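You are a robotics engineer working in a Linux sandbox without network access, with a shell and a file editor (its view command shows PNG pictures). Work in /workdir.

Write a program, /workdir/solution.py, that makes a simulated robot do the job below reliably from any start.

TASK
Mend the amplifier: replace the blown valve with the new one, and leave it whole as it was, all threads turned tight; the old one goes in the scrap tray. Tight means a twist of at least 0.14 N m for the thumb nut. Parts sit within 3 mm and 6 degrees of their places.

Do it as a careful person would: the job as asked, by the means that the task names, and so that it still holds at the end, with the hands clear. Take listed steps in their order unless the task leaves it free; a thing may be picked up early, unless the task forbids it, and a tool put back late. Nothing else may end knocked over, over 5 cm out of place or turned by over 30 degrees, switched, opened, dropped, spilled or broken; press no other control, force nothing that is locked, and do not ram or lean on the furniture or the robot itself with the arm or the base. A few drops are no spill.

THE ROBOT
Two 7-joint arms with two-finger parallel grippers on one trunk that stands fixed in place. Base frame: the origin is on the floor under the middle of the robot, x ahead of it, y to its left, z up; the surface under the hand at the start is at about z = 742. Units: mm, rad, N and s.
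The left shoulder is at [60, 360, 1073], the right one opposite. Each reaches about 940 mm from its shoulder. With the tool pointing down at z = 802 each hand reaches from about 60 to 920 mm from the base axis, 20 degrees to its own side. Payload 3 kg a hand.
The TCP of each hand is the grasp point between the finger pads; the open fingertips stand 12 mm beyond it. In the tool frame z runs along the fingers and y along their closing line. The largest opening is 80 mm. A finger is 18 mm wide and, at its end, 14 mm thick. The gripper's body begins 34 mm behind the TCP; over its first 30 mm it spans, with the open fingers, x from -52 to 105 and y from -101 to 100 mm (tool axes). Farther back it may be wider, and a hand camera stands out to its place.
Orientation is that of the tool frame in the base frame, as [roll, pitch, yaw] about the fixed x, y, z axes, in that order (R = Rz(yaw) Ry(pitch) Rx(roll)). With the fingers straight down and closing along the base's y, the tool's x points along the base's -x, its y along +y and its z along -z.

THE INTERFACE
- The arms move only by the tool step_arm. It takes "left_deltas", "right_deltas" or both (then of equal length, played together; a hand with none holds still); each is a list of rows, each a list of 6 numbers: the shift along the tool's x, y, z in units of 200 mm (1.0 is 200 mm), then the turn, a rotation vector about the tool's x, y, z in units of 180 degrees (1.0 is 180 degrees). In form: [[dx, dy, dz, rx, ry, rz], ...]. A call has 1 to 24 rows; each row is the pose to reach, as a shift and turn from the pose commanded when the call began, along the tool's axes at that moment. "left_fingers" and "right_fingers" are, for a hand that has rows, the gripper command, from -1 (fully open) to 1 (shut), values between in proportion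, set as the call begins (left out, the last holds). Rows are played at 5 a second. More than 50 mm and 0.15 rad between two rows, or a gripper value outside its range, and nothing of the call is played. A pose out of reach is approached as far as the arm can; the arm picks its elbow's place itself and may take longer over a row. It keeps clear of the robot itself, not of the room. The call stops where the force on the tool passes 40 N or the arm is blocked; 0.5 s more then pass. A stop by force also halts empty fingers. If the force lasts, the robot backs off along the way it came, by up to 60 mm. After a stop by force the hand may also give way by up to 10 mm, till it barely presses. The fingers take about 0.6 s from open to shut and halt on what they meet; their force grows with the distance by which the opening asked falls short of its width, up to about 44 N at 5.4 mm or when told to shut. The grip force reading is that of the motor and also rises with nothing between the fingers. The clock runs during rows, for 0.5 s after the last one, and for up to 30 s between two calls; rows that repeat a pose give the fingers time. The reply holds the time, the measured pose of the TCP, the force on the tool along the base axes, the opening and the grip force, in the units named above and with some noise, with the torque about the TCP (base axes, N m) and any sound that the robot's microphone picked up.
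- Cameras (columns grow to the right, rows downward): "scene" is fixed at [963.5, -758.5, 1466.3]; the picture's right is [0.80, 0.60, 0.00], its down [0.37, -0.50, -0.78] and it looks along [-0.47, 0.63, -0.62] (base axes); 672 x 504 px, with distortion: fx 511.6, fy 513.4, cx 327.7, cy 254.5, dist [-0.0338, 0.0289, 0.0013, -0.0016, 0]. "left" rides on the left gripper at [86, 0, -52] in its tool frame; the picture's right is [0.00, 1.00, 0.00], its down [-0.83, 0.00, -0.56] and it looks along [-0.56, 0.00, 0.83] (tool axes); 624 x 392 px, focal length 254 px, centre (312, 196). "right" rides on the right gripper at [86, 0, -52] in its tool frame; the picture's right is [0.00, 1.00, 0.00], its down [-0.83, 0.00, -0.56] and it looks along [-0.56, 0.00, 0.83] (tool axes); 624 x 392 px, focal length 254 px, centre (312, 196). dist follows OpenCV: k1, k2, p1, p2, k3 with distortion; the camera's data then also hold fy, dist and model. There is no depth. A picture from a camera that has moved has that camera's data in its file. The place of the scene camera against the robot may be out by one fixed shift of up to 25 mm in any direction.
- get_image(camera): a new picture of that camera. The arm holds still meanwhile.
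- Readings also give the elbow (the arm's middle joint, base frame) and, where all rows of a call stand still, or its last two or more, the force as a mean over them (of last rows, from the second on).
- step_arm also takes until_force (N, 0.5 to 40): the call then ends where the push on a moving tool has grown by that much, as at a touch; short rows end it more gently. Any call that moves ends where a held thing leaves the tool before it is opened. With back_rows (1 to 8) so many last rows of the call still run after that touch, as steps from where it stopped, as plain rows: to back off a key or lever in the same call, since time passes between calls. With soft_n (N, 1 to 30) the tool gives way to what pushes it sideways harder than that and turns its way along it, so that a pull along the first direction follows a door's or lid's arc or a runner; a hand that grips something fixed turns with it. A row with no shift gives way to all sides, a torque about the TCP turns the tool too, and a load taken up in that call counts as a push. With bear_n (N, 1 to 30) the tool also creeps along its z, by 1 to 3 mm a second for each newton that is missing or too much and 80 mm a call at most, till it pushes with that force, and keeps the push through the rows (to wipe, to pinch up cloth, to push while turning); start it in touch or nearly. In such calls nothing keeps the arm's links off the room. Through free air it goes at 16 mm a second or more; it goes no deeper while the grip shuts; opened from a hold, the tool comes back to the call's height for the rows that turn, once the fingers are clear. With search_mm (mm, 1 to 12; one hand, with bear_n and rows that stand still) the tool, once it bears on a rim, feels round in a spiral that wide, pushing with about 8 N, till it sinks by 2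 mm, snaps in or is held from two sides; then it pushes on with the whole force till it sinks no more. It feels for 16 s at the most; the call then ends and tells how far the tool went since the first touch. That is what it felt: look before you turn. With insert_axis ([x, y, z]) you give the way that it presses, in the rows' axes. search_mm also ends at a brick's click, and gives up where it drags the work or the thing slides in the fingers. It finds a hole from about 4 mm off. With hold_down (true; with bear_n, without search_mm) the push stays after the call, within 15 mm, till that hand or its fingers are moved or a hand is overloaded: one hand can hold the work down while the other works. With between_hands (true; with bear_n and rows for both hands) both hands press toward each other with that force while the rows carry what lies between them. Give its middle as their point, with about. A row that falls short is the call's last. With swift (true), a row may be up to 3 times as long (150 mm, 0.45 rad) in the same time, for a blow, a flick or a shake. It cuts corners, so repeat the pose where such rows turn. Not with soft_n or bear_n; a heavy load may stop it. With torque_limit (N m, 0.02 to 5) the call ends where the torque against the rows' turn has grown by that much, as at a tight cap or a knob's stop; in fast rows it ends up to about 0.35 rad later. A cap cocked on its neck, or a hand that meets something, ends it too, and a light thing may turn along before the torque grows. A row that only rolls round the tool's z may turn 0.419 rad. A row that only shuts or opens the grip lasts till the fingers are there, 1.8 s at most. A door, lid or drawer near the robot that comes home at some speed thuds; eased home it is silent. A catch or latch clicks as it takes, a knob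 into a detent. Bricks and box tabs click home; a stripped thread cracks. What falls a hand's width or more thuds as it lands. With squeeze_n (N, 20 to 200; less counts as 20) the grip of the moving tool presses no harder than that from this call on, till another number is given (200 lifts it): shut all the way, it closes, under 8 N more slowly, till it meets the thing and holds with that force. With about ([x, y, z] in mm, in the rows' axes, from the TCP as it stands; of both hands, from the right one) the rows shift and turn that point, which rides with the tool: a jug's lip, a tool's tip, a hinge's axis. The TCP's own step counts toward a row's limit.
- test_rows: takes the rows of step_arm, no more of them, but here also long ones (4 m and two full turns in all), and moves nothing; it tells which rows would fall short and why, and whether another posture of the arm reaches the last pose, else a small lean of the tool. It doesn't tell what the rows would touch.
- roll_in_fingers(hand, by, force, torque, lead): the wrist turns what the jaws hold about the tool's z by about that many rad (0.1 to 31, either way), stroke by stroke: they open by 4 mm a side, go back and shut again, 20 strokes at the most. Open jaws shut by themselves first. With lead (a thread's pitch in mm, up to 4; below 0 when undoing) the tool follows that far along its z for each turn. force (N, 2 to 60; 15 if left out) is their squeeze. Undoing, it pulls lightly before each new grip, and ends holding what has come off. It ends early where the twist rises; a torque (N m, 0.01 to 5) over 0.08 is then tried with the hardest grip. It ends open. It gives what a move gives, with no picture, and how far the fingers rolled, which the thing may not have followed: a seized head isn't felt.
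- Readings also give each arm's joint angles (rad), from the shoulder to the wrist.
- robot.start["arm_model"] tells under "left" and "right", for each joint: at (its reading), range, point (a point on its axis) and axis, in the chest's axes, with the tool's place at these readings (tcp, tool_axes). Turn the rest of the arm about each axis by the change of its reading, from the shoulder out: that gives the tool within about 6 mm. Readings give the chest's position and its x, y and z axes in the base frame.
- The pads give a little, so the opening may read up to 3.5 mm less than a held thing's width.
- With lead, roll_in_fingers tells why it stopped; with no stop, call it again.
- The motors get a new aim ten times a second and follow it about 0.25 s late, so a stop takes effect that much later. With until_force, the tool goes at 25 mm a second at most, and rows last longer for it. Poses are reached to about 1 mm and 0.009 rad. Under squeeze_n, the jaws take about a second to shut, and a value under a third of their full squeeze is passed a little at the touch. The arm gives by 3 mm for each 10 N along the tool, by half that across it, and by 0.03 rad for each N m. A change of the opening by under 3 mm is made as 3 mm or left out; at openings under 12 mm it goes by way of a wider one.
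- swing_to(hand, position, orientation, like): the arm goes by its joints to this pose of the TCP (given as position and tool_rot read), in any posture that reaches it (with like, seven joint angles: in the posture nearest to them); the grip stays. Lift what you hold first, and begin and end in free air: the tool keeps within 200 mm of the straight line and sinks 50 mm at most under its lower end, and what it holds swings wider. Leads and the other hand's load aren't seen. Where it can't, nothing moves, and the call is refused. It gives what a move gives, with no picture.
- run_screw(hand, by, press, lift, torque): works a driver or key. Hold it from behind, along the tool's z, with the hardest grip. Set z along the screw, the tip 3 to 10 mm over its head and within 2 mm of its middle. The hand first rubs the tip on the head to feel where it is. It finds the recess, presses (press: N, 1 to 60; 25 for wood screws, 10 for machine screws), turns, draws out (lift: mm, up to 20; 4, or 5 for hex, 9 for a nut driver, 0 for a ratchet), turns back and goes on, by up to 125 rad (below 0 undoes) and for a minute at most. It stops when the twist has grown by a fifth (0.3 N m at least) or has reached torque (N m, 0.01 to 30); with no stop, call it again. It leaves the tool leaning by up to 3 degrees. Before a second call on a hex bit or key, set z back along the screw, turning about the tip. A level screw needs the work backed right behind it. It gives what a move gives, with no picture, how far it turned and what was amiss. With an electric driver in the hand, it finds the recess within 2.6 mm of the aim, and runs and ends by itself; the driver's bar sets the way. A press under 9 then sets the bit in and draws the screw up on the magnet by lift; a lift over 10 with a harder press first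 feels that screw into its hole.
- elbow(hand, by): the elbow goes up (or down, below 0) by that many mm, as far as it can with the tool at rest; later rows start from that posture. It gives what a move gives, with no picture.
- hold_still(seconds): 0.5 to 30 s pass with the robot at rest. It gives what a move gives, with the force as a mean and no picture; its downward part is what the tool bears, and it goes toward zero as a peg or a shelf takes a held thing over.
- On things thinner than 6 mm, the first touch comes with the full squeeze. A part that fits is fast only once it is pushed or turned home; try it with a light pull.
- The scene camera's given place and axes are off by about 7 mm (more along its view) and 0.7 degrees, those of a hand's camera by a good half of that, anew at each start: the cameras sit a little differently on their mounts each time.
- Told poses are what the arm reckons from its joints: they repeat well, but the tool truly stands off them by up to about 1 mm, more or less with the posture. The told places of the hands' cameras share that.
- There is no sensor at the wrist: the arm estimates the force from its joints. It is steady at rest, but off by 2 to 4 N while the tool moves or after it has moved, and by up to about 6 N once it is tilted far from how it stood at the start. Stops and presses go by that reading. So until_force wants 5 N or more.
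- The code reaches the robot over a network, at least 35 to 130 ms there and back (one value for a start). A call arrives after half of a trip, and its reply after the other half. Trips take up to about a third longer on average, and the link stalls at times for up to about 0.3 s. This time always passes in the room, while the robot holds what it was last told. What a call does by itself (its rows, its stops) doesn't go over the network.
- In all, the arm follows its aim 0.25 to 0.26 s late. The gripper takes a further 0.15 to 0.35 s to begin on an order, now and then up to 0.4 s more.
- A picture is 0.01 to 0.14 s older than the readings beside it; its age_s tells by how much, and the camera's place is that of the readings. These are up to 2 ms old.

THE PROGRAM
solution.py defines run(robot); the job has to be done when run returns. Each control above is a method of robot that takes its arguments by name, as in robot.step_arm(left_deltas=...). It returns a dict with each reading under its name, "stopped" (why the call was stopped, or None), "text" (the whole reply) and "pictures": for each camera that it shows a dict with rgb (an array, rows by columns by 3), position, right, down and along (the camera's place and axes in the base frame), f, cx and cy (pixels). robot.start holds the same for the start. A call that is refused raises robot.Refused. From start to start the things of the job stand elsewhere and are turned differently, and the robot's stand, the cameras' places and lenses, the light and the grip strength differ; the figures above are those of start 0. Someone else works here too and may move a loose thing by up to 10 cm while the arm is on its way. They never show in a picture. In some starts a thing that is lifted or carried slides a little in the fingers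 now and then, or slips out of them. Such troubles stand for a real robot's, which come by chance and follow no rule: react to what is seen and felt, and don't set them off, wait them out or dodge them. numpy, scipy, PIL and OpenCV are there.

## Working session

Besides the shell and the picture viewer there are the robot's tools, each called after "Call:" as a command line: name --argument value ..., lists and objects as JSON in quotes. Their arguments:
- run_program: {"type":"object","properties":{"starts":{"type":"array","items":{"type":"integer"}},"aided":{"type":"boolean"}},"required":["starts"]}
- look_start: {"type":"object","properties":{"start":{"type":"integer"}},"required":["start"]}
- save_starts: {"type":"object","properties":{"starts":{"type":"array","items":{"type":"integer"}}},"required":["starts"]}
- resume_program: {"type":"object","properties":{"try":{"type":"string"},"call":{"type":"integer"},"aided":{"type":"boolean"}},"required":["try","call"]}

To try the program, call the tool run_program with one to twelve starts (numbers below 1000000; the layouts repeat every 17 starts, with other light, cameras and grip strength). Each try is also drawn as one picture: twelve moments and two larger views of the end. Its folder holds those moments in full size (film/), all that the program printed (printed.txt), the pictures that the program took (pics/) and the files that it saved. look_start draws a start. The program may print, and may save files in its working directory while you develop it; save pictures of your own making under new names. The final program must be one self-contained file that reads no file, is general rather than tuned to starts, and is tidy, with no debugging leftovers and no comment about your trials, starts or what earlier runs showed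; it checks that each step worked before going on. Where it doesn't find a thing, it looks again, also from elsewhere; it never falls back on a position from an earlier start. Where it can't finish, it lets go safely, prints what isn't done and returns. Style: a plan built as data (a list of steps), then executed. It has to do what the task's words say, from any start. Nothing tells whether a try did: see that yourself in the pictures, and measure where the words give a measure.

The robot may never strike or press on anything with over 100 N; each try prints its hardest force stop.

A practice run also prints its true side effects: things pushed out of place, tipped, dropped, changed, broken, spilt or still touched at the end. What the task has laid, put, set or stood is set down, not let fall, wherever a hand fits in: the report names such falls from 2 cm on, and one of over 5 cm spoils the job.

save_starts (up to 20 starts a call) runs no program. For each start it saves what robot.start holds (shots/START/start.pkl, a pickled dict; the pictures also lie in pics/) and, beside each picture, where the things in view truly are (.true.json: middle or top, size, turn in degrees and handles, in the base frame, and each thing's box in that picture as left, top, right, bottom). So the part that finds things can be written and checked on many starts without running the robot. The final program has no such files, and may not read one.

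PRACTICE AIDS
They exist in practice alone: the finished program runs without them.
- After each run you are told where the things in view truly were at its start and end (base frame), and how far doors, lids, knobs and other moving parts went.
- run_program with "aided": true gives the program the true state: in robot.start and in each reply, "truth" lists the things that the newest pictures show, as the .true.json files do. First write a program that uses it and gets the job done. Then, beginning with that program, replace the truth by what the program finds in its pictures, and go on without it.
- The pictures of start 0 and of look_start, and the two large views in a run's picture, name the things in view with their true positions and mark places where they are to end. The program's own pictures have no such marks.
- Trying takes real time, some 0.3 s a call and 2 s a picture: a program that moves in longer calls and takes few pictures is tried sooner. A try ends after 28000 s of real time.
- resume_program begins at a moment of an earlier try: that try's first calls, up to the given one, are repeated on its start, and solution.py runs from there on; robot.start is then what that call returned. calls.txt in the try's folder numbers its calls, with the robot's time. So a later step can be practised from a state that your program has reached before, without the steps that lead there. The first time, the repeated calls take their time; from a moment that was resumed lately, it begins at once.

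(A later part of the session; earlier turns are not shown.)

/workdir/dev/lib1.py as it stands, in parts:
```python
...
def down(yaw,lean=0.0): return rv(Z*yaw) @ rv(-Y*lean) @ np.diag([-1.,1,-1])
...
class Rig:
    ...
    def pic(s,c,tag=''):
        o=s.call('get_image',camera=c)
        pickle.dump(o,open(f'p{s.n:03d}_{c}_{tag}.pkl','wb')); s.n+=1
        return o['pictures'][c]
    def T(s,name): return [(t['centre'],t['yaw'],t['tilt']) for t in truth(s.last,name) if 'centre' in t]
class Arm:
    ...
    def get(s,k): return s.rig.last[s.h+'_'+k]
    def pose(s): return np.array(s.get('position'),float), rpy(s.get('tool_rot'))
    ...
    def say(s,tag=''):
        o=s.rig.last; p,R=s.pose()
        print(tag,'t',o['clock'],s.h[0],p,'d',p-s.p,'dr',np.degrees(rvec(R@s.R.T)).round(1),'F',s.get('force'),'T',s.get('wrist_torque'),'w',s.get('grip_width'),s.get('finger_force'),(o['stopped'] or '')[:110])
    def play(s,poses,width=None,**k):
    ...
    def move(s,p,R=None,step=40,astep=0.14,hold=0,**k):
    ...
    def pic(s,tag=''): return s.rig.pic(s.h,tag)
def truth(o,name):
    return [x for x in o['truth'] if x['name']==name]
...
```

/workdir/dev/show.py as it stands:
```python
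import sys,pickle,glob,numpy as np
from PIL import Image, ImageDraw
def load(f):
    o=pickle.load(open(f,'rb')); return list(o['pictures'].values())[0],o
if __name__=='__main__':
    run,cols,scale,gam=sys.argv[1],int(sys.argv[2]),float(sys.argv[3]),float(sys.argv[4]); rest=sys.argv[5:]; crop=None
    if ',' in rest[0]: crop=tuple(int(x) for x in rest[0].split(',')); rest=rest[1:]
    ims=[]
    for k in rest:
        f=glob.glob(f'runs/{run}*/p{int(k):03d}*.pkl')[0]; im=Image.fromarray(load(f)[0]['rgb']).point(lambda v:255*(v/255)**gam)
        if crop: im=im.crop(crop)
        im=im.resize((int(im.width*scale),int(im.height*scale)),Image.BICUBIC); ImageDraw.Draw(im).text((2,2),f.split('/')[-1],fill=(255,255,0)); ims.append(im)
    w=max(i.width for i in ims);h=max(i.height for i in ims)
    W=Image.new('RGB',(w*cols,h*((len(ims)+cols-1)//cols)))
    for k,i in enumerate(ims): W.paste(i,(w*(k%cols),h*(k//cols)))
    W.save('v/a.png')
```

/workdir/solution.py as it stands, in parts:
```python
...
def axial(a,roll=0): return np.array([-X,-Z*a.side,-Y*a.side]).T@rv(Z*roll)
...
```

Call:
resume_program --try "009_start6" --call 204 --aided true

```text
start 6: the program ran to its end; ended at 348 s after 26 calls; force stops 0; side effects: none; picture: runs/011_start6/film.png
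truly, at the start (base frame, mm): valve amplifier middle [760.0, 212.0, 817.0], turned -82.0 degrees; valve cage middle [774.0, 161.0, 856.0], turned -82.0 degrees; new valve middle [582.0, -348.0, 762.0], turned 77.0 degrees; thumb nut middle [765.0, 223.0, 893.0], turned -82.0 degrees; thumb nut middle [782.0, 100.0, 893.0], turned -82.0 degrees; blown valve middle [774.0, 161.0, 842.0], turned -82.0 degrees; scrap tray top [524.0, -178.0, 754.0], turned -21.0 degrees; finger guard middle [616.0, 278.0, 755.0], turned -90.0 degrees; scrap tray middle [524.0, -178.0, 762.0], turned -21.0 degrees; guard rest middle [617.0, 280.0, 747.0], turned -90.0 degrees; pickup ring middle [497.0, 271.0, 744.0], turned -90.0 degrees; pickup ring middle [497.0, 347.0, 744.0], turned -90.0 degrees; tailpiece middle [507.0, 205.0, 747.0], turned -90.0 degrees; polish bottle middle [420.0, -30.0, 792.0], turned -90.0 degrees; plywood job board middle [461.0, -317.0, 754.0], turned -90.0 degrees; fret oil bottle middle [351.0, -30.0, 783.0], turned -90.0 degrees
truly, at the end (base frame, mm): valve amplifier middle [760.0, 212.0, 817.0], turned -82.0 degrees; valve cage middle [421.0, -226.0, 798.0], turned -83.0 degrees; new valve middle [582.0, -348.0, 762.0], turned 77.0 degrees; thumb nut middle [620.0, -90.0, 748.0], turned -146.0 degrees; thumb nut middle [619.0, -141.0, 748.0], turned -155.0 degrees; blown valve middle [517.0, -177.0, 769.0], turned 60.0 degrees; scrap tray top [514.0, -182.0, 754.0], turned -24.0 degrees; plywood job board middle [461.0, -317.0, 754.0], turned -90.0 degrees; scrap tray middle [514.0, -182.0, 762.0], turned -24.0 degrees; leaflet middle [849.0, -330.0, 873.0], turned -90.0 degrees; tailpiece middle [507.0, 205.0, 747.0], turned -90.0 degrees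; pickup ring middle [497.0, 271.0, 744.0], turned -90.0 degrees; finger guard middle [616.0, 278.0, 755.0], turned -90.0 degrees; covered pickup middle [385.0, 271.0, 753.0], turned -90.0 degrees; pickup ring middle [497.0, 347.0, 744.0], turned -90.0 degrees; bridge middle [385.0, 210.0, 746.0], turned -90.0 degrees
Lswing t 316.7 l [ 499.8   23.5 1030.1] d [-0.2 -0.5  0.1] dr [ 0.  -0.  -0.1] F [-1.5, -0.5, 1.7] T [-0.19, -0.17, -0.05] w 28.5 26.2 
[0.033, 0.152, 0.291, 2.393, 1.815, 1.356, -1.002]
    blown valve [([501.0, -1.0, 1030.0], 155.0, 90)]
Rswing t 320.9 r [ 500.   -21.3 1099.8] d [ 0.  -1.3 -0.2] dr [ 0.1  0.1 -0.1] F [1.0, -0.6, 1.1] T [0.15, 0.23, -0.06] w 50.0 0.1 
[0.532, 0.002, 0.124, 1.991, 0.002, 1.148, -0.915]
 t 325.4 r [ 500.1  -19.9 1030.3] d [0.1 0.1 0.3] dr [ 0.1 -0.  -0.1] F [-0.3, -2.2, 1.8] T [0.27, -0.1, 0.01] w 50.0 0.0 
Rgrip t 327.1 r [ 500.6  -20.  1030.3] d [0.6 0.  0.3] dr [ 0.1 -0.  -0.1] F [-0.1, -0.4, 2.9] T [0.09, -0.14, 0.04] w 31.0 26.5 
 t 327.1 l [ 499.6   24.  1029.8] d [-0.4  0.  -0.2] dr [ 0.  -0.  -0.2] F [-2.1, -0.6, 1.8] T [-0.26, -0.21, -0.3] w 28.5 27.3 
 t 328.3 r [ 500.3  -20.  1030. ] d [0.3 0.  0. ] dr [ 0.1  0.1 -0.1] F [-1.1, -0.1, 2.8] T [0.06, -0.14, 0.02] w 30.8 26.4 
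    blown valve [([500.0, 0.0, 1030.0], 153.0, 90)]
tray t 338.8 r [ 496.2 -173.4  770. ] d [0.47 0.47 0.  ] dr [ 0.1 -0.   0. ] F [1.8, -0.4, 0.5] T [0.02, 0.32, -0.05] w 30.8 26.6 stopped in row 10 (right hand): the force on the tool changed by as much as was asked; the commanded pose now 
    blown valve [([517.0, -177.0, 769.0], 60.0, 92)]
[{'name': 'new valve', 'centre': [582.0, -348.0, 762.0], 'size': [32.0, 32.0, 89.0], 'yaw': 77.0, 'tilt': 82, 'foot_top_z': [737.0, 787.0]}]
```

```bash
cd /workdir; python3 dev/show.py 011 3 1.0 0.8 0 1 2 3 4 6 7 8
```

```text
(no output)
```

View /workdir/v/a.png

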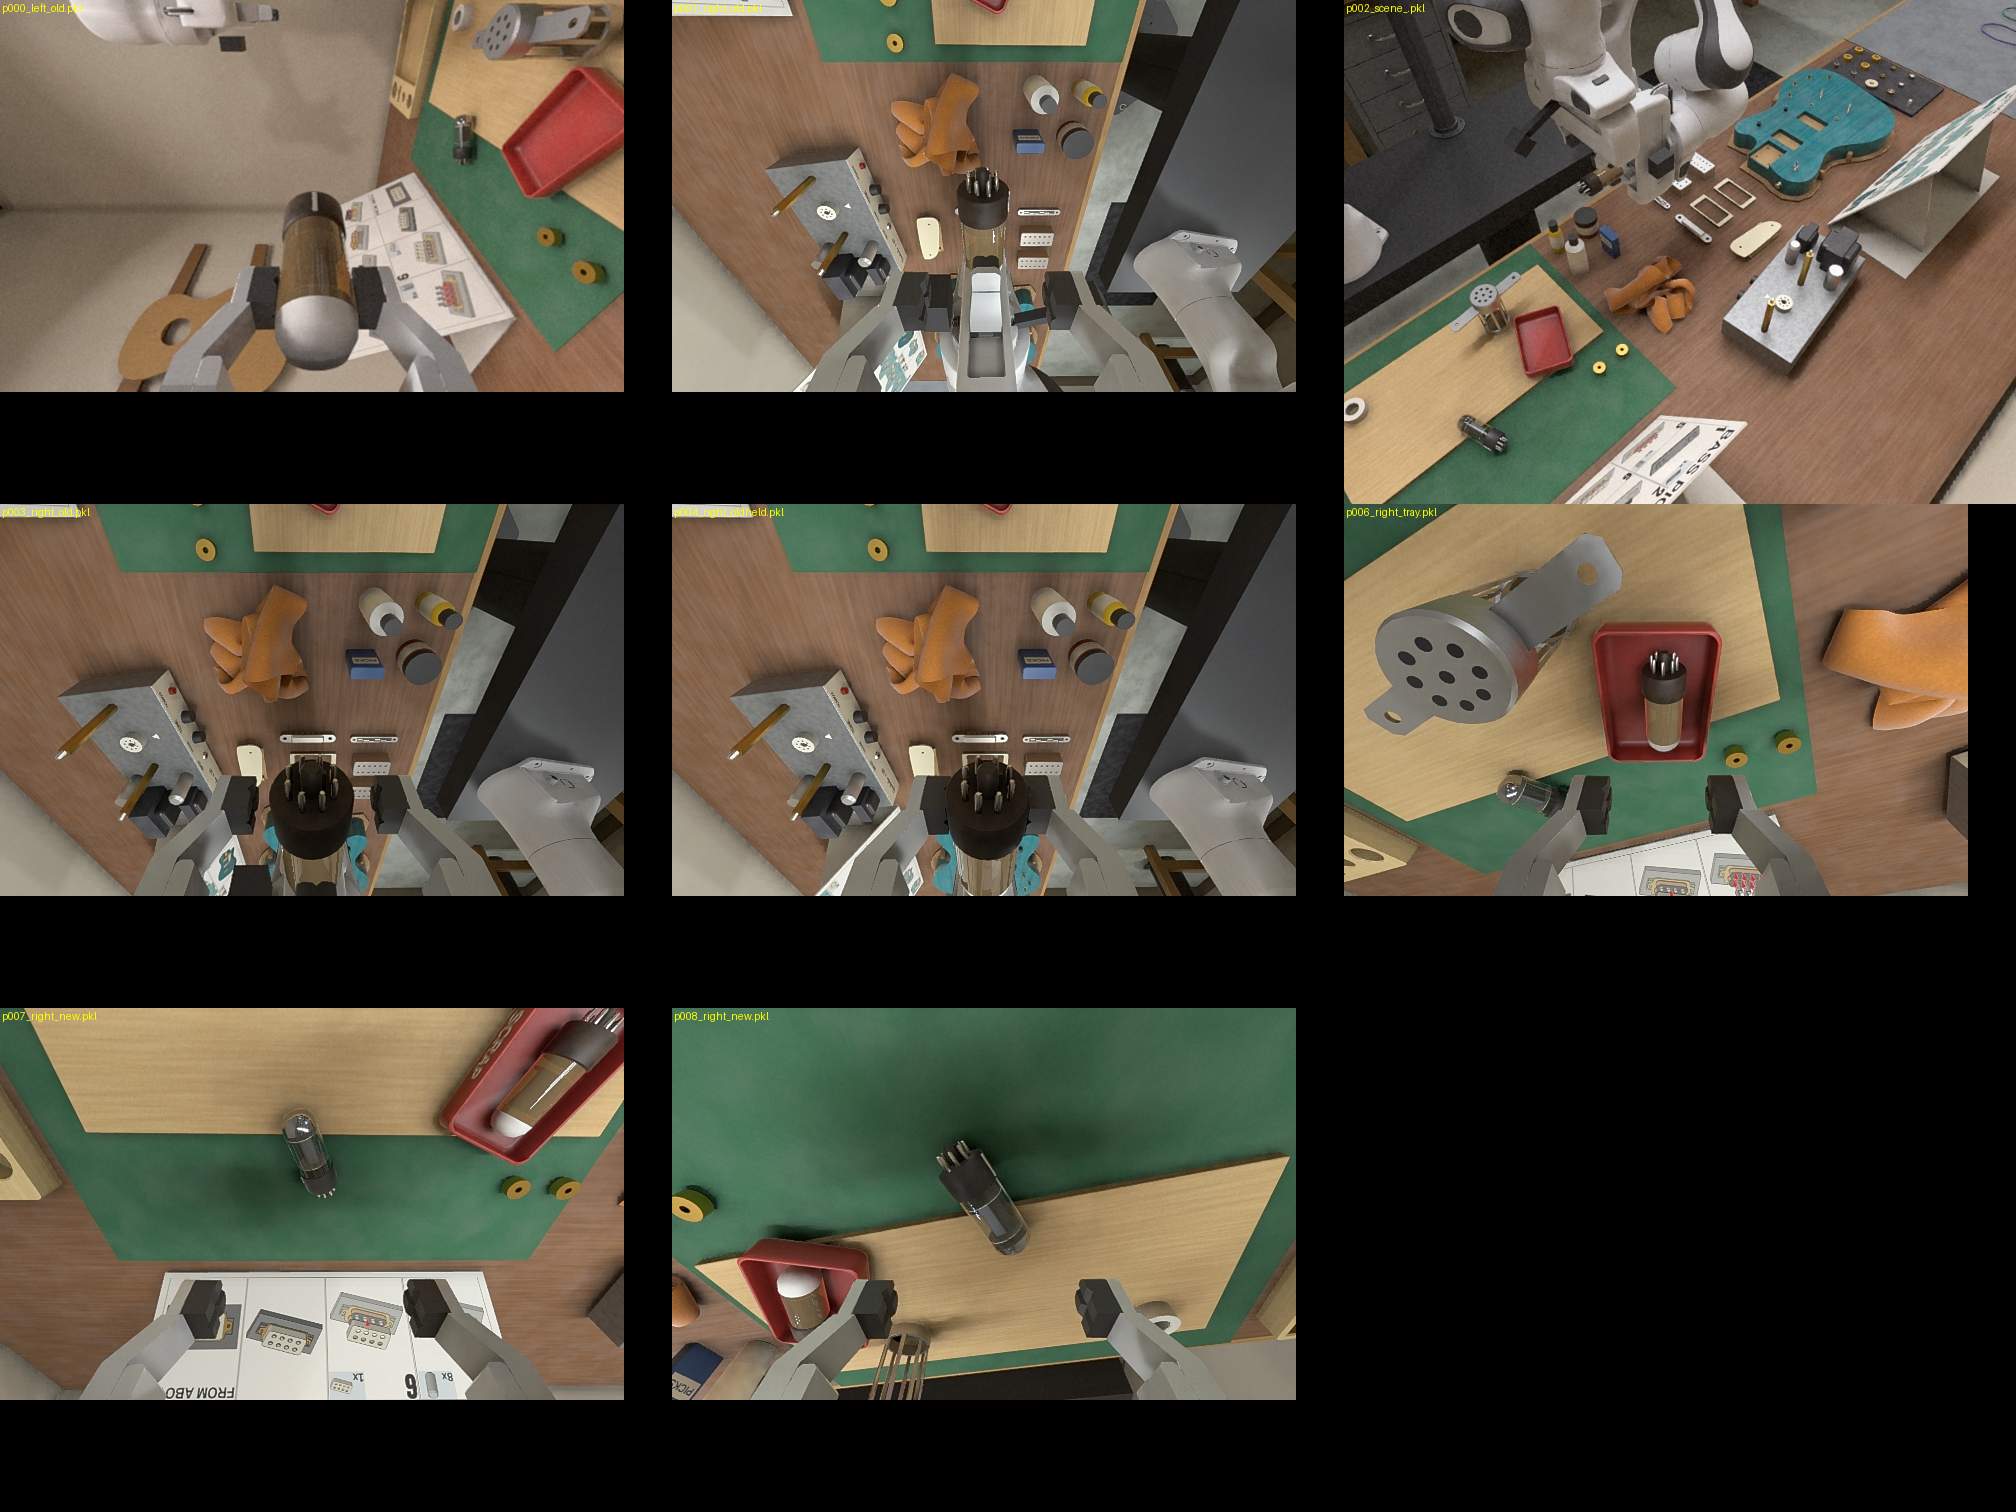

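```bash
cd /workdir
grep -n get_image runs/009_start6/calls.txt | head -14 | tr '\n' ';'; cat > dev/e10.py <<'E'
def run(robot):
    g=Rig(robot); a=g.left; R=a.R; c=np.array([765.,223,912])
    def N(): a.pic(); return min(g.T('thumb nut'),key=lambda t:np.linalg.norm(np.array(t[0])-a.p))
    a.move(c); print(a.pose()[0],N())
    for dx,dy in [(0,0),(1,0),(2,0),(3,0),(4,0),(-1,0),(-2,0),(-3,0),(0,1.5),(0,2.5),(0,-1.5),(0,-2.5),(0,4)]:
        p=c+[dx,dy,0]; a.move(p+Z*3); a.move(p); p0=a.pose()[0]; a.move(p-Z*12,step=1.5,until_force=6); p1=a.pose()[0]
        a.move(a.p-Z*3,hold=2)
        print((dx,dy),p0,p1,a.pose()[0],a.get('force'),N()); a.move(p)
    a.move(c+[3,1.5,0]); a.move(a.p-Z*12,step=1.5,until_force=6); a.say()
    o=a.play([(a.p,a.R)]*3,bear_n=8,search_mm=5); print(o['text'].split('\n')[-3:]); a.say(); print(N())
E
cat dev/lib1.py dev/e10.py > solution.py
```

```text
70:70 119.2 s get_image;73:73 125.1 s get_image;75:75 127.0 s get_image;79:79 132.3 s get_image;149:149 251.8 s get_image;152:152 256.8 s get_image;154:154 258.7 s get_image;158:158 263.4 s get_image;161:161 267.6 s get_image;165:165 274.0 s get_image;167:167 275.7 s get_image;169:169 277.6 s get_image;175:175 287.1 s get_image;178:178 291.9 s get_image;
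```

Call:
resume_program --try "009_start6" --call 70 --aided true

```text
start 6: the program ran to its end; ended at 212 s after 84 calls; force stops 1, the hardest at 40 N; side effects: cage nut is still touched; picture: runs/012_start6/film.png
truly, at the start (base frame, mm): valve amplifier middle [760.0, 212.0, 817.0], turned -82.0 degrees; valve cage middle [774.0, 161.0, 856.0], turned -82.0 degrees; new valve middle [582.0, -348.0, 762.0], turned 77.0 degrees; thumb nut middle [765.0, 223.0, 893.0], turned -82.0 degrees; thumb nut middle [782.0, 100.0, 893.0], turned -82.0 degrees; blown valve middle [774.0, 161.0, 842.0], turned -82.0 degrees; scrap tray top [524.0, -178.0, 754.0], turned -21.0 degrees; finger guard middle [616.0, 278.0, 755.0], turned -90.0 degrees; scrap tray middle [524.0, -178.0, 762.0], turned -21.0 degrees; guard rest middle [617.0, 280.0, 747.0], turned -90.0 degrees; pickup ring middle [497.0, 271.0, 744.0], turned -90.0 degrees; pickup ring middle [497.0, 347.0, 744.0], turned -90.0 degrees; tailpiece middle [507.0, 205.0, 747.0], turned -90.0 degrees; polish bottle middle [420.0, -30.0, 792.0], turned -90.0 degrees; plywood job board middle [461.0, -317.0, 754.0], turned -90.0 degrees; fret oil bottle middle [351.0, -30.0, 783.0], turned -90.0 degrees
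truly, at the end (base frame, mm): valve amplifier middle [759.0, 212.0, 817.0], turned -82.0 degrees; valve cage middle [773.0, 162.0, 856.0], turned -82.0 degrees; new valve middle [582.0, -348.0, 762.0], turned 77.0 degrees; thumb nut middle [769.0, 229.0, 899.0], turned -73.0 degrees; thumb nut middle [781.0, 100.0, 893.0], turned -82.0 degrees; blown valve middle [773.0, 162.0, 842.0], turned -82.0 degrees; scrap tray top [524.0, -178.0, 754.0], turned -21.0 degrees; finger guard middle [616.0, 278.0, 755.0], turned -90.0 degrees; guard rest middle [617.0, 280.0, 747.0], turned -90.0 degrees; tailpiece middle [507.0, 205.0, 747.0], turned -90.0 degrees; orange duster middle [570.0, 32.0, 762.0], its own corners [[619.0, 64.0, 741.0], [645.0, -8.0, 743.0], [525.0, 62.0, 771.0], [505.0, 105.0, 741.0]], 20% lying open; pickup ring middle [497.0, 271.0, 744.0], turned -90.0 degrees; pickup ring middle [497.0, 347.0, 744.0], turned -90.0 degrees; plywood job board middle [461.0, -317.0, 754.0], turned -90.0 degrees; pick tin middle [428.0, 45.0, 770.0], turned -90.0 degrees; covered pickup middle [385.0, 271.0, 753.0], turned -90.0 degrees
[765.3 222.9 911.9] ([766.0, 223.0, 903.0], -71.0, 0)
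(0, 0) [764.8 223.  912.1] [765.2 222.9 908.3] [765.2 222.9 908.3] [-1.5, -0.2, 8.1] ([765.0, 223.0, 899.0], -71.0, 0)
(1, 0) [766.  222.5 912.4] [765.2 223.1 908.7] [765.2 223.1 908.6] [-5.0, 3.1, 8.0] ([765.0, 223.0, 899.0], -72.0, 0)
(2, 0) [767.2 222.8 911.7] [766.3 223.6 909.4] [766.3 223.6 909.4] [-4.4, 1.7, 8.5] ([766.0, 223.0, 899.0], -74.0, 0)
(3, 0) [766.8 223.3 911. ] [766.6 223.6 910. ] [766.6 223.6 909.9] [-0.9, 0.3, 6.3] ([766.0, 222.0, 899.0], -74.0, 0)
(4, 0) [769.3 223.7 911.6] [769.2 223.2 910.6] [769.3 223.2 910.5] [-1.1, 1.2, 7.6] ([769.0, 222.0, 900.0], -74.0, 0)
(-1, 0) [764.  222.8 911.7] [764.  222.9 910.5] [764.1 222.8 910.4] [-2.2, -0.2, 7.3] ([762.0, 221.0, 900.0], -72.0, 3)
(-2, 0) [763.1 223.3 912.3] [763.1 223.4 910.5] [763.3 223.3 910.4] [-0.7, 0.2, 6.8] ([761.0, 222.0, 900.0], -72.0, 3)
(-3, 0) [762.2 222.9 911.6] [762.5 222.9 910.6] [762.7 222.9 910.5] [-1.3, 1.1, 7.1] ([761.0, 221.0, 900.0], -72.0, 3)
(0, 1.5) [765.6 224.9 911.3] [767.2 224.2 910.3] [767.1 224.2 910.3] [7.3, -2.1, 4.0] ([766.0, 223.0, 899.0], -73.0, 0)
(0, 2.5) [765.5 225.5 912.8] [766.1 224.1 910.8] [766.1 224.2 910.7] [4.2, -1.6, 6.4] ([765.0, 223.0, 899.0], -75.0, 0)
(0, -1.5) [765.1 221.5 911.7] [765.4 221.5 911.5] [765.5 221.4 911.5] [-2.6, -0.1, 6.3] ([764.0, 220.0, 900.0], -74.0, 1)
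(0, -2.5) [765.1 220.9 911.9] [765.  220.7 911.3] [765.1 220.7 911.3] [-1.9, 0.1, 7.3] ([764.0, 220.0, 900.0], -74.0, 1)
(0, 4) [765.5 227.3 911.6] [765.7 227.3 911.6] [765.5 227.4 911.5] [1.7, 0.0, 6.2] ([766.0, 227.0, 900.0], -75.0, 3)
 t 194.6 l [768.2 225.2 911.1] d [0.2 0.7 0. ] dr [0. 0. 0.] F [-0.1, 0.1, 2.5] T [-0.1, 0.04, 0.09] w 20.5 24.3 stopped in row 5 (left hand): the force on the tool changed by as much as was asked; the commanded pose now li
['chest position: [-0.3, 0.1, 1073.1]', 'chest axes: [[1.0, 0.0, 0.0003], [0.0, 1.0, 0.0], [-0.0003, 0.0, 1.0]]', 'stops so far: 1, the hardest at 40 N']
 t 211.8 l [768.8 229.9 908.7] d [ 0.8  5.4 -2.4] dr [-0.2 -0.1  0. ] F [-2.2, 1.2, 9.8] T [-0.09, 0.06, 0.06] w 20.5 23.9 
([769.0, 229.0, 899.0], -73.0, 9)
```

```bash
cd /workdir
cat > dev/e11.py <<'E'
def run(robot):
    g=Rig(robot); L=g.left; R=g.right
    pickle.dump(robot.start,open('start.pkl','wb'))
    c=np.array(truth(robot.start,'valve cage')[0]['centre']); yaw=math.radians(truth(robot.start,'valve cage')[0]['yaw'])+math.pi/2
    nuts=[np.array(t['centre']) for t in truth(robot.start,'thumb nut')]
    v=np.array(truth(robot.start,'new valve')[0]['centre'])
    R.move([400,-400,1100],down(0)); R.pic('board')
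    L.move([640,130,1090],down(0)); L.pic('amp')
    L.move([450,100,1090],down(0)); L.pic('floor')
    R.move([400,-600,1100],down(0)); R.pic('board')
    A=min((L,R),key=lambda a:max(np.linalg.norm((n-a.sh)[:2]) for n in nuts))
    if A is R: L.move([400,400,1100]); R.move([600,-300,1100])
    for d in (0,-0.7,0.7):
        Rt=down(yaw+d); p=c*[1,1,0]+Z*940+Rt[:,0]*35
        if d==0: A.move(p*[1,1,0]+Z*1030,Rt)
        A.move(p,Rt); A.pic('close')
    A.move(A.p*[1,1,0]+Z*1060); A.move([450,A.side*350,1100],down(0))
    if A is R: pass
    R.move(v*[1,1,0]+Z*1000); 
    for d in (-0.8,0.8):
        Rt=down(d); R.move(v*[1,1,0]+Z*850+Rt[:,0]*0,Rt); R.pic('valve')
    t=[x for x in truth(g.last,'scrap tray')]
    R.move(R.p+Z*100)
E
cat dev/lib1.py dev/e11.py > solution.py
```

```text
(no output)
```

Call:
run_program --starts '[0,1,2,3,4,5,6,7,8]' --aided true

```text
start 0: the program ran to its end; ended at 30 s after 23 calls; force stops 0; side effects: none; picture: runs/013_start0/film.png
truly, at the start (base frame, mm): valve amplifier middle [765.0, 165.0, 817.0], turned -59.0 degrees; valve cage middle [798.0, 124.0, 856.0], turned -59.0 degrees; new valve middle [465.0, -335.0, 765.0], turned -154.0 degrees; thumb nut middle [766.0, 177.0, 893.0], turned -59.0 degrees; thumb nut middle [830.0, 71.0, 893.0], turned -59.0 degrees; blown valve middle [798.0, 124.0, 842.0], turned -59.0 degrees; scrap tray top [523.0, -465.0, 754.0], turned 107.0 degrees; finger guard middle [566.0, 229.0, 755.0], turned -90.0 degrees; plywood job board middle [469.0, -378.0, 754.0], turned -94.0 degrees; guard rest middle [567.0, 230.0, 747.0], turned -90.0 degrees; polish bottle middle [370.0, -80.0, 792.0], turned -90.0 degrees; tailpiece middle [457.0, 155.0, 747.0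], turned -90.0 degrees; scrap tray middle [523.0, -465.0, 762.0], turned 107.0 degrees; pickup ring middle [447.0, 221.0, 744.0], turned -90.0 degrees; pickup ring middle [447.0, 297.0, 744.0], turned -90.0 degrees; leaflet middle [799.0, -380.0, 873.0], turned -90.0 degrees
truly, at the end (base frame, mm): valve amplifier middle [765.0, 165.0, 817.0], turned -59.0 degrees; valve cage middle [798.0, 124.0, 856.0], turned -59.0 degrees; new valve middle [465.0, -335.0, 765.0], turned -154.0 degrees; thumb nut middle [766.0, 177.0, 893.0], turned -59.0 degrees; thumb nut middle [830.0, 71.0, 893.0], turned -59.0 degrees; blown valve middle [798.0, 124.0, 842.0], turned -59.0 degrees; scrap tray top [523.0, -465.0, 754.0], turned 107.0 degrees; plywood job board middle [469.0, -378.0, 754.0], turned -94.0 degrees; scrap tray middle [523.0, -465.0, 762.0], turned 107.0 degrees; polish bottle middle [370.0, -80.0, 792.0], turned -90.0 degrees; fret oil bottle middle [301.0, -80.0, 783.0], turned -90.0 degrees; leaflet middle [799.0, -380.0, 873.0], turned -90.0 degrees; pickup ring middle [447.0, 297.0, 744.0], turned -90.0 degrees; orange duster middle [520.0, -18.0, 762.0], its own corners [[569.0, 14.0, 741.0], [595.0, -58.0, 743.0], [475.0, 12.0, 771.0], [455.0, 55.0, 741.0]], 20% lying open; pickup ring middle [447.0, 221.0, 744.0], turned -90.0 degrees; finger guard middle [566.0, 229.0, 755.0], turned -90.0 degrees

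start 1: the program ran to its end; ended at 30 s after 23 calls; force stops 0; side effects: none; picture: runs/013_start1/film.png
truly, at the start (base frame, mm): valve amplifier middle [756.0, 161.0, 817.0], turned -78.0 degrees; valve cage middle [774.0, 111.0, 856.0], turned -78.0 degrees; new valve middle [523.0, -326.0, 765.0], turned -88.0 degrees; thumb nut middle [761.0, 172.0, 893.0], turned -78.0 degrees; thumb nut middle [786.0, 51.0, 893.0], turned -78.0 degrees; blown valve middle [774.0, 111.0, 842.0], turned -78.0 degrees; scrap tray top [410.0, -284.0, 754.0], turned 31.0 degrees; leaflet middle [799.0, -280.0, 873.0], turned -90.0 degrees; plywood job board middle [437.0, -282.0, 754.0], turned -95.0 degrees; orange duster middle [520.0, 82.0, 762.0], its own corners [[569.0, 114.0, 741.0], [595.0, 42.0, 743.0], [475.0, 112.0, 771.0], [455.0, 155.0, 741.0]], 20% lying open; scrap tray middle [410.0, -284.0, 762.0], turned 31.0 degrees; tailpiece middle [457.0, 255.0, 747.0], turned -90.0 degrees; pick tin middle [378.0, 95.0, 770.0], turned -90.0 degrees; finger guard middle [566.0, 328.0, 755.0], turned -90.0 degrees; polish bottle middle [370.0, 20.0, 792.0], turned -90.0 degrees; pickup ring middle [447.0, 321.0, 744.0], turned -90.0 degrees
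truly, at the end (base frame, mm): valve amplifier middle [756.0, 161.0, 817.0], turned -78.0 degrees; valve cage middle [774.0, 111.0, 856.0], turned -78.0 degrees; new valve middle [523.0, -326.0, 765.0], turned -88.0 degrees; thumb nut middle [761.0, 172.0, 893.0], turned -78.0 degrees; thumb nut middle [786.0, 51.0, 893.0], turned -78.0 degrees; blown valve middle [774.0, 111.0, 842.0], turned -78.0 degrees; scrap tray top [410.0, -284.0, 754.0], turned 31.0 degrees; plywood job board middle [437.0, -282.0, 754.0], turned -95.0 degrees; scrap tray middle [410.0, -284.0, 762.0], turned 31.0 degrees; leaflet middle [799.0, -280.0, 873.0], turned -90.0 degrees; pickup ring middle [447.0, 321.0, 744.0], turned -90.0 degrees; pickup ring middle [447.0, 397.0, 744.0], turned -90.0 degrees; finger guard middle [566.0, 328.0, 755.0], turned -90.0 degrees; tailpiece middle [457.0, 255.0, 747.0], turned -90.0 degrees; covered pickup middle [335.0, 321.0, 753.0], turned -90.0 degrees; guard rest middle [567.0, 330.0, 747.0], turned -90.0 degrees

start 2: the program ran to its end; ended at 26 s after 23 calls; force stops 0; side effects: none; picture: runs/013_start2/film.png
truly, at the start (base frame, mm): valve amplifier middle [754.0, 33.0, 817.0], turned -125.0 degrees; valve cage middle [730.0, -13.0, 856.0], turned -125.0 degrees; new valve middle [419.0, -395.0, 765.0], turned -30.0 degrees; thumb nut middle [765.0, 38.0, 893.0], turned -125.0 degrees; thumb nut middle [695.0, -64.0, 893.0], turned -125.0 degrees; blown valve middle [730.0, -13.0, 842.0], turned -125.0 degrees; scrap tray top [575.0, -537.0, 752.0], turned -9.0 degrees; finger guard middle [566.0, 128.0, 755.0], turned -90.0 degrees; guard rest middle [567.0, 130.0, 747.0], turned -90.0 degrees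; polish bottle middle [370.0, -180.0, 792.0], turned -90.0 degrees; pickup ring middle [447.0, 197.0, 744.0], turned -90.0 degrees; pickup ring middle [447.0, 121.0, 744.0], turned -90.0 degrees; tailpiece middle [457.0, 55.0, 747.0], turned -90.0 degrees; fret oil bottle middle [301.0, -180.0, 783.0], turned -90.0 degrees; orange duster middle [520.0, -118.0, 762.0], its own corners [[569.0, -86.0, 741.0], [595.0, -158.0, 743.0], [475.0, -88.0, 771.0], [455.0, -45.0, 741.0]], 20% lying open; pick tin middle [378.0, -105.0, 770.0], turned -90.0 degrees
truly, at the end (base frame, mm): valve amplifier middle [754.0, 33.0, 817.0], turned -125.0 degrees; valve cage middle [730.0, -13.0, 856.0], turned -125.0 degrees; new valve middle [419.0, -395.0, 765.0], turned -30.0 degrees; thumb nut middle [765.0, 38.0, 893.0], turned -125.0 degrees; thumb nut middle [695.0, -64.0, 893.0], turned -125.0 degrees; blown valve middle [730.0, -13.0, 842.0], turned -125.0 degrees; scrap tray top [575.0, -537.0, 752.0], turned -9.0 degrees; plywood job board middle [455.0, -475.0, 754.0], turned -91.0 degrees; polish bottle middle [370.0, -180.0, 792.0], turned -90.0 degrees; scrap tray middle [576.0, -537.0, 760.0], turned -9.0 degrees; fret oil bottle middle [301.0, -180.0, 783.0], turned -90.0 degrees; pick tin middle [378.0, -105.0, 770.0], turned -90.0 degrees; orange duster middle [520.0, -118.0, 762.0], its own corners [[569.0, -86.0, 741.0], [595.0, -158.0, 743.0], [475.0, -88.0, 771.0], [455.0, -45.0, 741.0]], 20% lying open; wax jar middle [301.0, -105.0, 765.0], turned -90.0 degrees; pickup ring middle [447.0, 197.0, 744.0], turned -90.0 degrees; leaflet middle [799.0, -480.0, 873.0], turned -90.0 degrees

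start 3: the program ran to its end; ended at 28 s after 23 calls; force stops 0; side effects: none; picture: runs/013_start3/film.png
truly, at the start (base frame, mm): valve amplifier middle [793.0, 145.0, 817.0], turned -116.0 degrees; valve cage middle [777.0, 95.0, 856.0], turned -116.0 degrees; new valve middle [416.0, -618.0, 762.0], turned -40.0 degrees; thumb nut middle [804.0, 151.0, 893.0], turned -116.0 degrees; thumb nut middle [751.0, 39.0, 893.0], turned -116.0 degrees; blown valve middle [777.0, 95.0, 842.0], turned -116.0 degrees; scrap tray top [461.0, -254.0, 754.0], turned -2.0 degrees; scrap tray middle [461.0, -254.0, 762.0], turned -2.0 degrees; leaflet middle [799.0, -380.0, 873.0], turned -90.0 degrees; plywood job board middle [422.0, -378.0, 754.0], turned -90.0 degrees; finger guard middle [566.0, 228.0, 755.0], turned -90.0 degrees; guard rest middle [567.0, 230.0, 747.0], turned -90.0 degrees; polish bottle middle [370.0, -80.0, 792.0], turned -90.0 degrees; pickup ring middle [447.0, 221.0, 744.0], turned -90.0 degrees; pickup ring middle [447.0, 297.0, 744.0], turned -90.0 degrees; tailpiece middle [457.0, 155.0, 747.0], turned -90.0 degrees
truly, at the end (base frame, mm): valve amplifier middle [793.0, 145.0, 817.0], turned -116.0 degrees; valve cage middle [777.0, 95.0, 856.0], turned -116.0 degrees; new valve middle [416.0, -618.0, 762.0], turned -40.0 degrees; thumb nut middle [804.0, 151.0, 893.0], turned -116.0 degrees; thumb nut middle [751.0, 39.0, 893.0], turned -116.0 degrees; blown valve middle [777.0, 95.0, 842.0], turned -116.0 degrees; scrap tray top [461.0, -254.0, 754.0], turned -2.0 degrees; maple caddy middle [435.0, -758.0, 753.0], turned -90.0 degrees; plywood job board middle [422.0, -378.0, 754.0], turned -90.0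 degrees; pickup ring middle [447.0, 297.0, 744.0], turned -90.0 degrees; pickup ring middle [447.0, 221.0, 744.0], turned -90.0 degrees; finger guard middle [566.0, 228.0, 755.0], turned -90.0 degrees; covered pickup middle [335.0, 221.0, 753.0], turned -90.0 degrees; guard rest middle [567.0, 230.0, 747.0], turned -90.0 degrees; tailpiece middle [457.0, 155.0, 747.0], turned -90.0 degrees; scrap tray middle [461.0, -254.0, 762.0], turned -2.0 degrees

start 4: the program ran to its end; ended at 30 s after 23 calls; force stops 0; side effects: none; picture: runs/013_start4/film.png
truly, at the start (base frame, mm): valve amplifier middle [785.0, 164.0, 817.0], turned -80.0 degrees; valve cage middle [801.0, 114.0, 856.0], turned -80.0 degrees; new valve middle [432.0, -194.0, 765.0], turned 53.0 degrees; thumb nut middle [790.0, 175.0, 893.0], turned -80.0 degrees; thumb nut middle [812.0, 53.0, 893.0], turned -80.0 degrees; blown valve middle [801.0, 114.0, 842.0], turned -80.0 degrees; scrap tray top [498.0, -317.0, 754.0], turned -147.0 degrees; finger guard middle [566.0, 329.0, 755.0], turned -90.0 degrees; guard rest middle [567.0, 330.0, 747.0], turned -90.0 degrees; pickup ring middle [447.0, 321.0, 744.0], turned -90.0 degrees; tailpiece middle [457.0, 255.0, 747.0], turned -90.0 degrees; pickup ring middle [447.0, 397.0, 744.0], turned -90.0 degrees; orange duster middle [520.0, 82.0, 762.0], its own corners [[569.0, 114.0, 741.0], [595.0, 42.0, 743.0], [475.0, 112.0, 771.0], [455.0, 155.0, 741.0]], 20% lying open; covered pickup middle [335.0, 321.0, 753.0], turned -90.0 degrees; scrap tray middle [498.0, -317.0, 762.0], turned -147.0 degrees; leaflet middle [799.0, -280.0, 873.0], turned -90.0 degrees
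truly, at the end (base frame, mm): valve amplifier middle [785.0, 164.0, 817.0], turned -80.0 degrees; valve cage middle [801.0, 114.0, 856.0], turned -80.0 degrees; new valve middle [432.0, -194.0, 765.0], turned 53.0 degrees; thumb nut middle [790.0, 175.0, 893.0], turned -80.0 degrees; thumb nut middle [812.0, 53.0, 893.0], turned -80.0 degrees; blown valve middle [801.0, 114.0, 842.0], turned -80.0 degrees; scrap tray top [498.0, -317.0, 754.0], turned -147.0 degrees; plywood job board middle [406.0, -289.0, 754.0], turned -86.0 degrees; scrap tray middle [498.0, -317.0, 762.0], turned -147.0 degrees; polish bottle middle [370.0, 20.0, 792.0], turned -90.0 degrees; fret oil bottle middle [301.0, 20.0, 783.0], turned -90.0 degrees; pick tin middle [378.0, 95.0, 770.0], turned -90.0 degrees; orange duster middle [520.0, 82.0, 762.0], its own corners [[569.0, 114.0, 741.0], [595.0, 42.0, 743.0], [475.0, 112.0, 771.0], [455.0, 155.0, 741.0]], 20% lying open; pickup ring middle [447.0, 321.0, 744.0], turned -90.0 degrees; pickup ring middle [447.0, 397.0, 744.0], turned -90.0 degrees; finger guard middle [566.0, 329.0, 755.0], turned -90.0 degrees

start 5: the program ran to its end; ended at 27 s after 23 calls; force stops 0; side effects: none; picture: runs/013_start5/film.png
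truly, at the start (base frame, mm): valve amplifier middle [747.0, 50.0, 817.0], turned -111.0 degrees; valve cage middle [735.0, -1.0, 856.0], turned -111.0 degrees; new valve middle [627.0, -413.0, 758.0], turned -179.0 degrees; thumb nut middle [758.0, 57.0, 893.0], turned -111.0 degrees; thumb nut middle [712.0, -58.0, 893.0], turned -111.0 degrees; blown valve middle [735.0, -1.0, 842.0], turned -111.0 degrees; scrap tray top [376.0, -387.0, 754.0], turned 40.0 degrees; plywood job board middle [455.0, -382.0, 754.0], turned -99.0 degrees; scrap tray middle [376.0, -387.0, 762.0], turned 40.0 degrees; tailpiece middle [457.0, 155.0, 747.0], turned -90.0 degrees; polish bottle middle [370.0, -80.0, 792.0], turned -90.0 degrees; finger guard middle [566.0, 229.0, 755.0], turned -90.0 degrees; leaflet middle [799.0, -380.0, 873.0], turned -90.0 degrees; pickup ring middle [447.0, 221.0, 744.0], turned -90.0 degrees; guard rest middle [567.0, 230.0, 747.0], turned -90.0 degrees; orange duster middle [520.0, -18.0, 762.0], its own corners [[569.0, 14.0, 741.0], [595.0, -58.0, 743.0], [475.0, 12.0, 771.0], [455.0, 55.0, 741.0]], 20% lying open
truly, at the end (base frame, mm): valve amplifier middle [747.0, 50.0, 817.0], turned -111.0 degrees; valve cage middle [735.0, -1.0, 856.0], turned -111.0 degrees; new valve middle [627.0, -413.0, 758.0], turned -179.0 degrees; thumb nut middle [758.0, 57.0, 893.0], turned -111.0 degrees; thumb nut middle [712.0, -58.0, 893.0], turned -111.0 degrees; blown valve middle [735.0, -1.0, 842.0], turned -111.0 degrees; scrap tray top [376.0, -387.0, 754.0], turned 40.0 degrees; leaflet middle [799.0, -380.0, 873.0], turned -90.0 degrees; plywood job board middle [455.0, -382.0, 754.0], turned -99.0 degrees; scrap tray middle [376.0,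 -387.0, 762.0], turned 40.0 degrees; pickup ring middle [447.0, 297.0, 744.0], turned -90.0 degrees; pickup ring middle [447.0, 221.0, 744.0], turned -90.0 degrees; finger guard middle [566.0, 229.0, 755.0], turned -90.0 degrees; covered pickup middle [335.0, 221.0, 753.0], turned -90.0 degrees; guard rest middle [567.0, 230.0, 747.0], turned -90.0 degrees; tailpiece middle [457.0, 155.0, 747.0], turned -90.0 degrees

start 6: the program ran to its end; ended at 32 s after 23 calls; force stops 0; side effects: none; picture: runs/013_start6/film.png
truly, at the start (base frame, mm): valve amplifier middle [760.0, 212.0, 817.0], turned -82.0 degrees; valve cage middle [774.0, 161.0, 856.0], turned -82.0 degrees; new valve middle [582.0, -348.0, 762.0], turned 77.0 degrees; thumb nut middle [765.0, 223.0, 893.0], turned -82.0 degrees; thumb nut middle [782.0, 100.0, 893.0], turned -82.0 degrees; blown valve middle [774.0, 161.0, 842.0], turned -82.0 degrees; scrap tray top [524.0, -178.0, 754.0], turned -21.0 degrees; finger guard middle [616.0, 278.0, 755.0], turned -90.0 degrees; scrap tray middle [524.0, -178.0, 762.0], turned -21.0 degrees; guard rest middle [617.0, 280.0, 747.0], turned -90.0 degrees; pickup ring middle [497.0, 271.0, 744.0], turned -90.0 degrees; pickup ring middle [497.0, 347.0, 744.0], turned -90.0 degrees; tailpiece middle [507.0, 205.0, 747.0], turned -90.0 degrees; polish bottle middle [420.0, -30.0, 792.0], turned -90.0 degrees; plywood job board middle [461.0, -317.0, 754.0], turned -90.0 degrees; fret oil bottle middle [351.0, -30.0, 783.0], turned -90.0 degrees
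truly, at the end (base frame, mm): valve amplifier middle [760.0, 212.0, 817.0], turned -82.0 degrees; valve cage middle [774.0, 161.0, 856.0], turned -82.0 degrees; new valve middle [582.0, -348.0, 762.0], turned 77.0 degrees; thumb nut middle [765.0, 223.0, 893.0], turned -82.0 degrees; thumb nut middle [782.0, 100.0, 893.0], turned -82.0 degrees; blown valve middle [774.0, 161.0, 842.0], turned -82.0 degrees; scrap tray top [524.0, -178.0, 754.0], turned -21.0 degrees; plywood job board middle [461.0, -317.0, 754.0], turned -90.0 degrees; scrap tray middle [524.0, -178.0, 762.0], turned -21.0 degrees; leaflet middle [849.0, -330.0, 873.0], turned -90.0 degrees; pickup ring middle [497.0, 347.0, 744.0], turned -90.0 degrees; covered pickup middle [385.0, 271.0, 753.0], turned -90.0 degrees; pickup ring middle [497.0, 271.0, 744.0], turned -90.0 degrees; tailpiece middle [507.0, 205.0, 747.0], turned -90.0 degrees; bridge middle [385.0, 210.0, 746.0], turned -90.0 degrees; finger guard middle [616.0, 278.0, 755.0], turned -90.0 degrees

start 7: the program ran to its end; ended at 33 s after 25 calls; force stops 0; side effects: none; picture: runs/013_start7/film.png
truly, at the start (base frame, mm): valve amplifier middle [786.0, -107.0, 817.0], turned -107.0 degrees; valve cage middle [778.0, -159.0, 856.0], turned -107.0 degrees; new valve middle [373.0, -698.0, 765.0], turned 114.0 degrees; thumb nut middle [796.0, -99.0, 893.0], turned -107.0 degrees; thumb nut middle [760.0, -218.0, 893.0], turned -107.0 degrees; blown valve middle [778.0, -159.0, 842.0], turned -107.0 degrees; scrap tray top [485.0, -553.0, 754.0], turned 176.0 degrees; tailpiece middle [457.0, -45.0, 747.0], turned -90.0 degrees; finger guard middle [566.0, 29.0, 755.0], turned -90.0 degrees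; pickup ring middle [447.0, 21.0, 744.0], turned -90.0 degrees; guard rest middle [567.0, 30.0, 747.0], turned -90.0 degrees; pickup ring middle [447.0, 97.0, 744.0], turned -90.0 degrees; covered pickup middle [335.0, 21.0, 753.0], turned -90.0 degrees; bridge middle [335.0, -40.0, 746.0], turned -90.0 degrees; pick tin middle [378.0, -205.0, 770.0], turned -90.0 degrees; orange duster middle [520.0, -218.0, 762.0], its own corners [[569.0, -186.0, 741.0], [595.0, -258.0, 743.0], [475.0, -188.0, 771.0], [455.0, -145.0, 741.0]], 20% lying open
truly, at the end (base frame, mm): valve amplifier middle [786.0, -107.0, 817.0], turned -107.0 degrees; valve cage middle [778.0, -159.0, 856.0], turned -107.0 degrees; new valve middle [373.0, -698.0, 765.0], turned 114.0 degrees; thumb nut middle [796.0, -99.0, 893.0], turned -107.0 degrees; thumb nut middle [760.0, -218.0, 893.0], turned -107.0 degrees; blown valve middle [778.0, -159.0, 842.0], turned -107.0 degrees; scrap tray top [485.0, -553.0, 754.0], turned 176.0 degrees; plywood job board middle [413.0, -590.0, 754.0], turned -92.0 degrees; scrap tray middle [485.0, -553.0, 762.0], turned 176.0 degrees; maple caddy middle [435.0, -958.0, 753.0], turned -90.0 degrees

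start 8: the program ran to its end; ended at 34 s after 23 calls; force stops 0; side effects: none; picture: runs/013_start8/film.png
truly, at the start (base frame, mm): valve amplifier middle [779.0, 173.0, 817.0], turned -63.0 degrees; valve cage middle [809.0, 130.0, 856.0], turned -63.0 degrees; new valve middle [489.0, -305.0, 765.0], turned -145.0 degrees; thumb nut middle [781.0, 185.0, 893.0], turned -63.0 degrees; thumb nut middle [838.0, 75.0, 893.0], turned -63.0 degrees; blown valve middle [809.0, 130.0, 842.0], turned -63.0 degrees; scrap tray top [574.0, -144.0, 751.0], turned -95.0 degrees; leaflet middle [799.0, -280.0, 873.0], turned -90.0 degrees; finger guard middle [566.0, 328.0, 755.0], turned -90.0 degrees; guard rest middle [567.0, 330.0, 747.0], turned -90.0 degrees; scrap tray middle [575.0, -144.0, 759.0], turned -95.0 degrees; pickup ring middle [447.0, 321.0, 744.0], turned -90.0 degrees; tailpiece middle [457.0, 255.0, 747.0], turned -90.0 degrees; pickup ring middle [447.0, 397.0, 744.0], turned -90.0 degrees; plywood job board middle [433.0, -284.0, 754.0], turned -93.0 degrees; orange duster middle [520.0, 82.0, 762.0], its own corners [[569.0, 114.0, 741.0], [595.0, 42.0, 743.0], [475.0, 112.0, 771.0], [455.0, 155.0, 741.0]], 20% lying open
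truly, at the end (base frame, mm): valve amplifier middle [779.0, 173.0, 817.0], turned -63.0 degrees; valve cage middle [809.0, 130.0, 856.0], turned -63.0 degrees; new valve middle [489.0, -305.0, 765.0], turned -145.0 degrees; thumb nut middle [781.0, 185.0, 893.0], turned -63.0 degrees; thumb nut middle [838.0, 75.0, 893.0], turned -63.0 degrees; blown valve middle [809.0, 130.0, 842.0], turned -63.0 degrees; scrap tray top [574.0, -144.0, 751.0], turned -95.0 degrees; plywood job board middle [433.0, -284.0, 754.0], turned -93.0 degrees; scrap tray middle [575.0, -144.0, 759.0], turned -95.0 degrees; leaflet middle [799.0, -280.0, 873.0], turned -90.0 degrees; pickup ring middle [447.0, 321.0, 744.0], turned -90.0 degrees; pickup ring middle [447.0, 397.0, 744.0], turned -90.0 degrees; finger guard middle [566.0, 328.0, 755.0], turned -90.0 degrees; tailpiece middle [457.0, 255.0, 747.0], turned -90.0 degrees; covered pickup middle [335.0, 321.0, 753.0], turned -90.0 degrees; guard rest middle [567.0, 330.0, 747.0], turned -90.0 degrees
```

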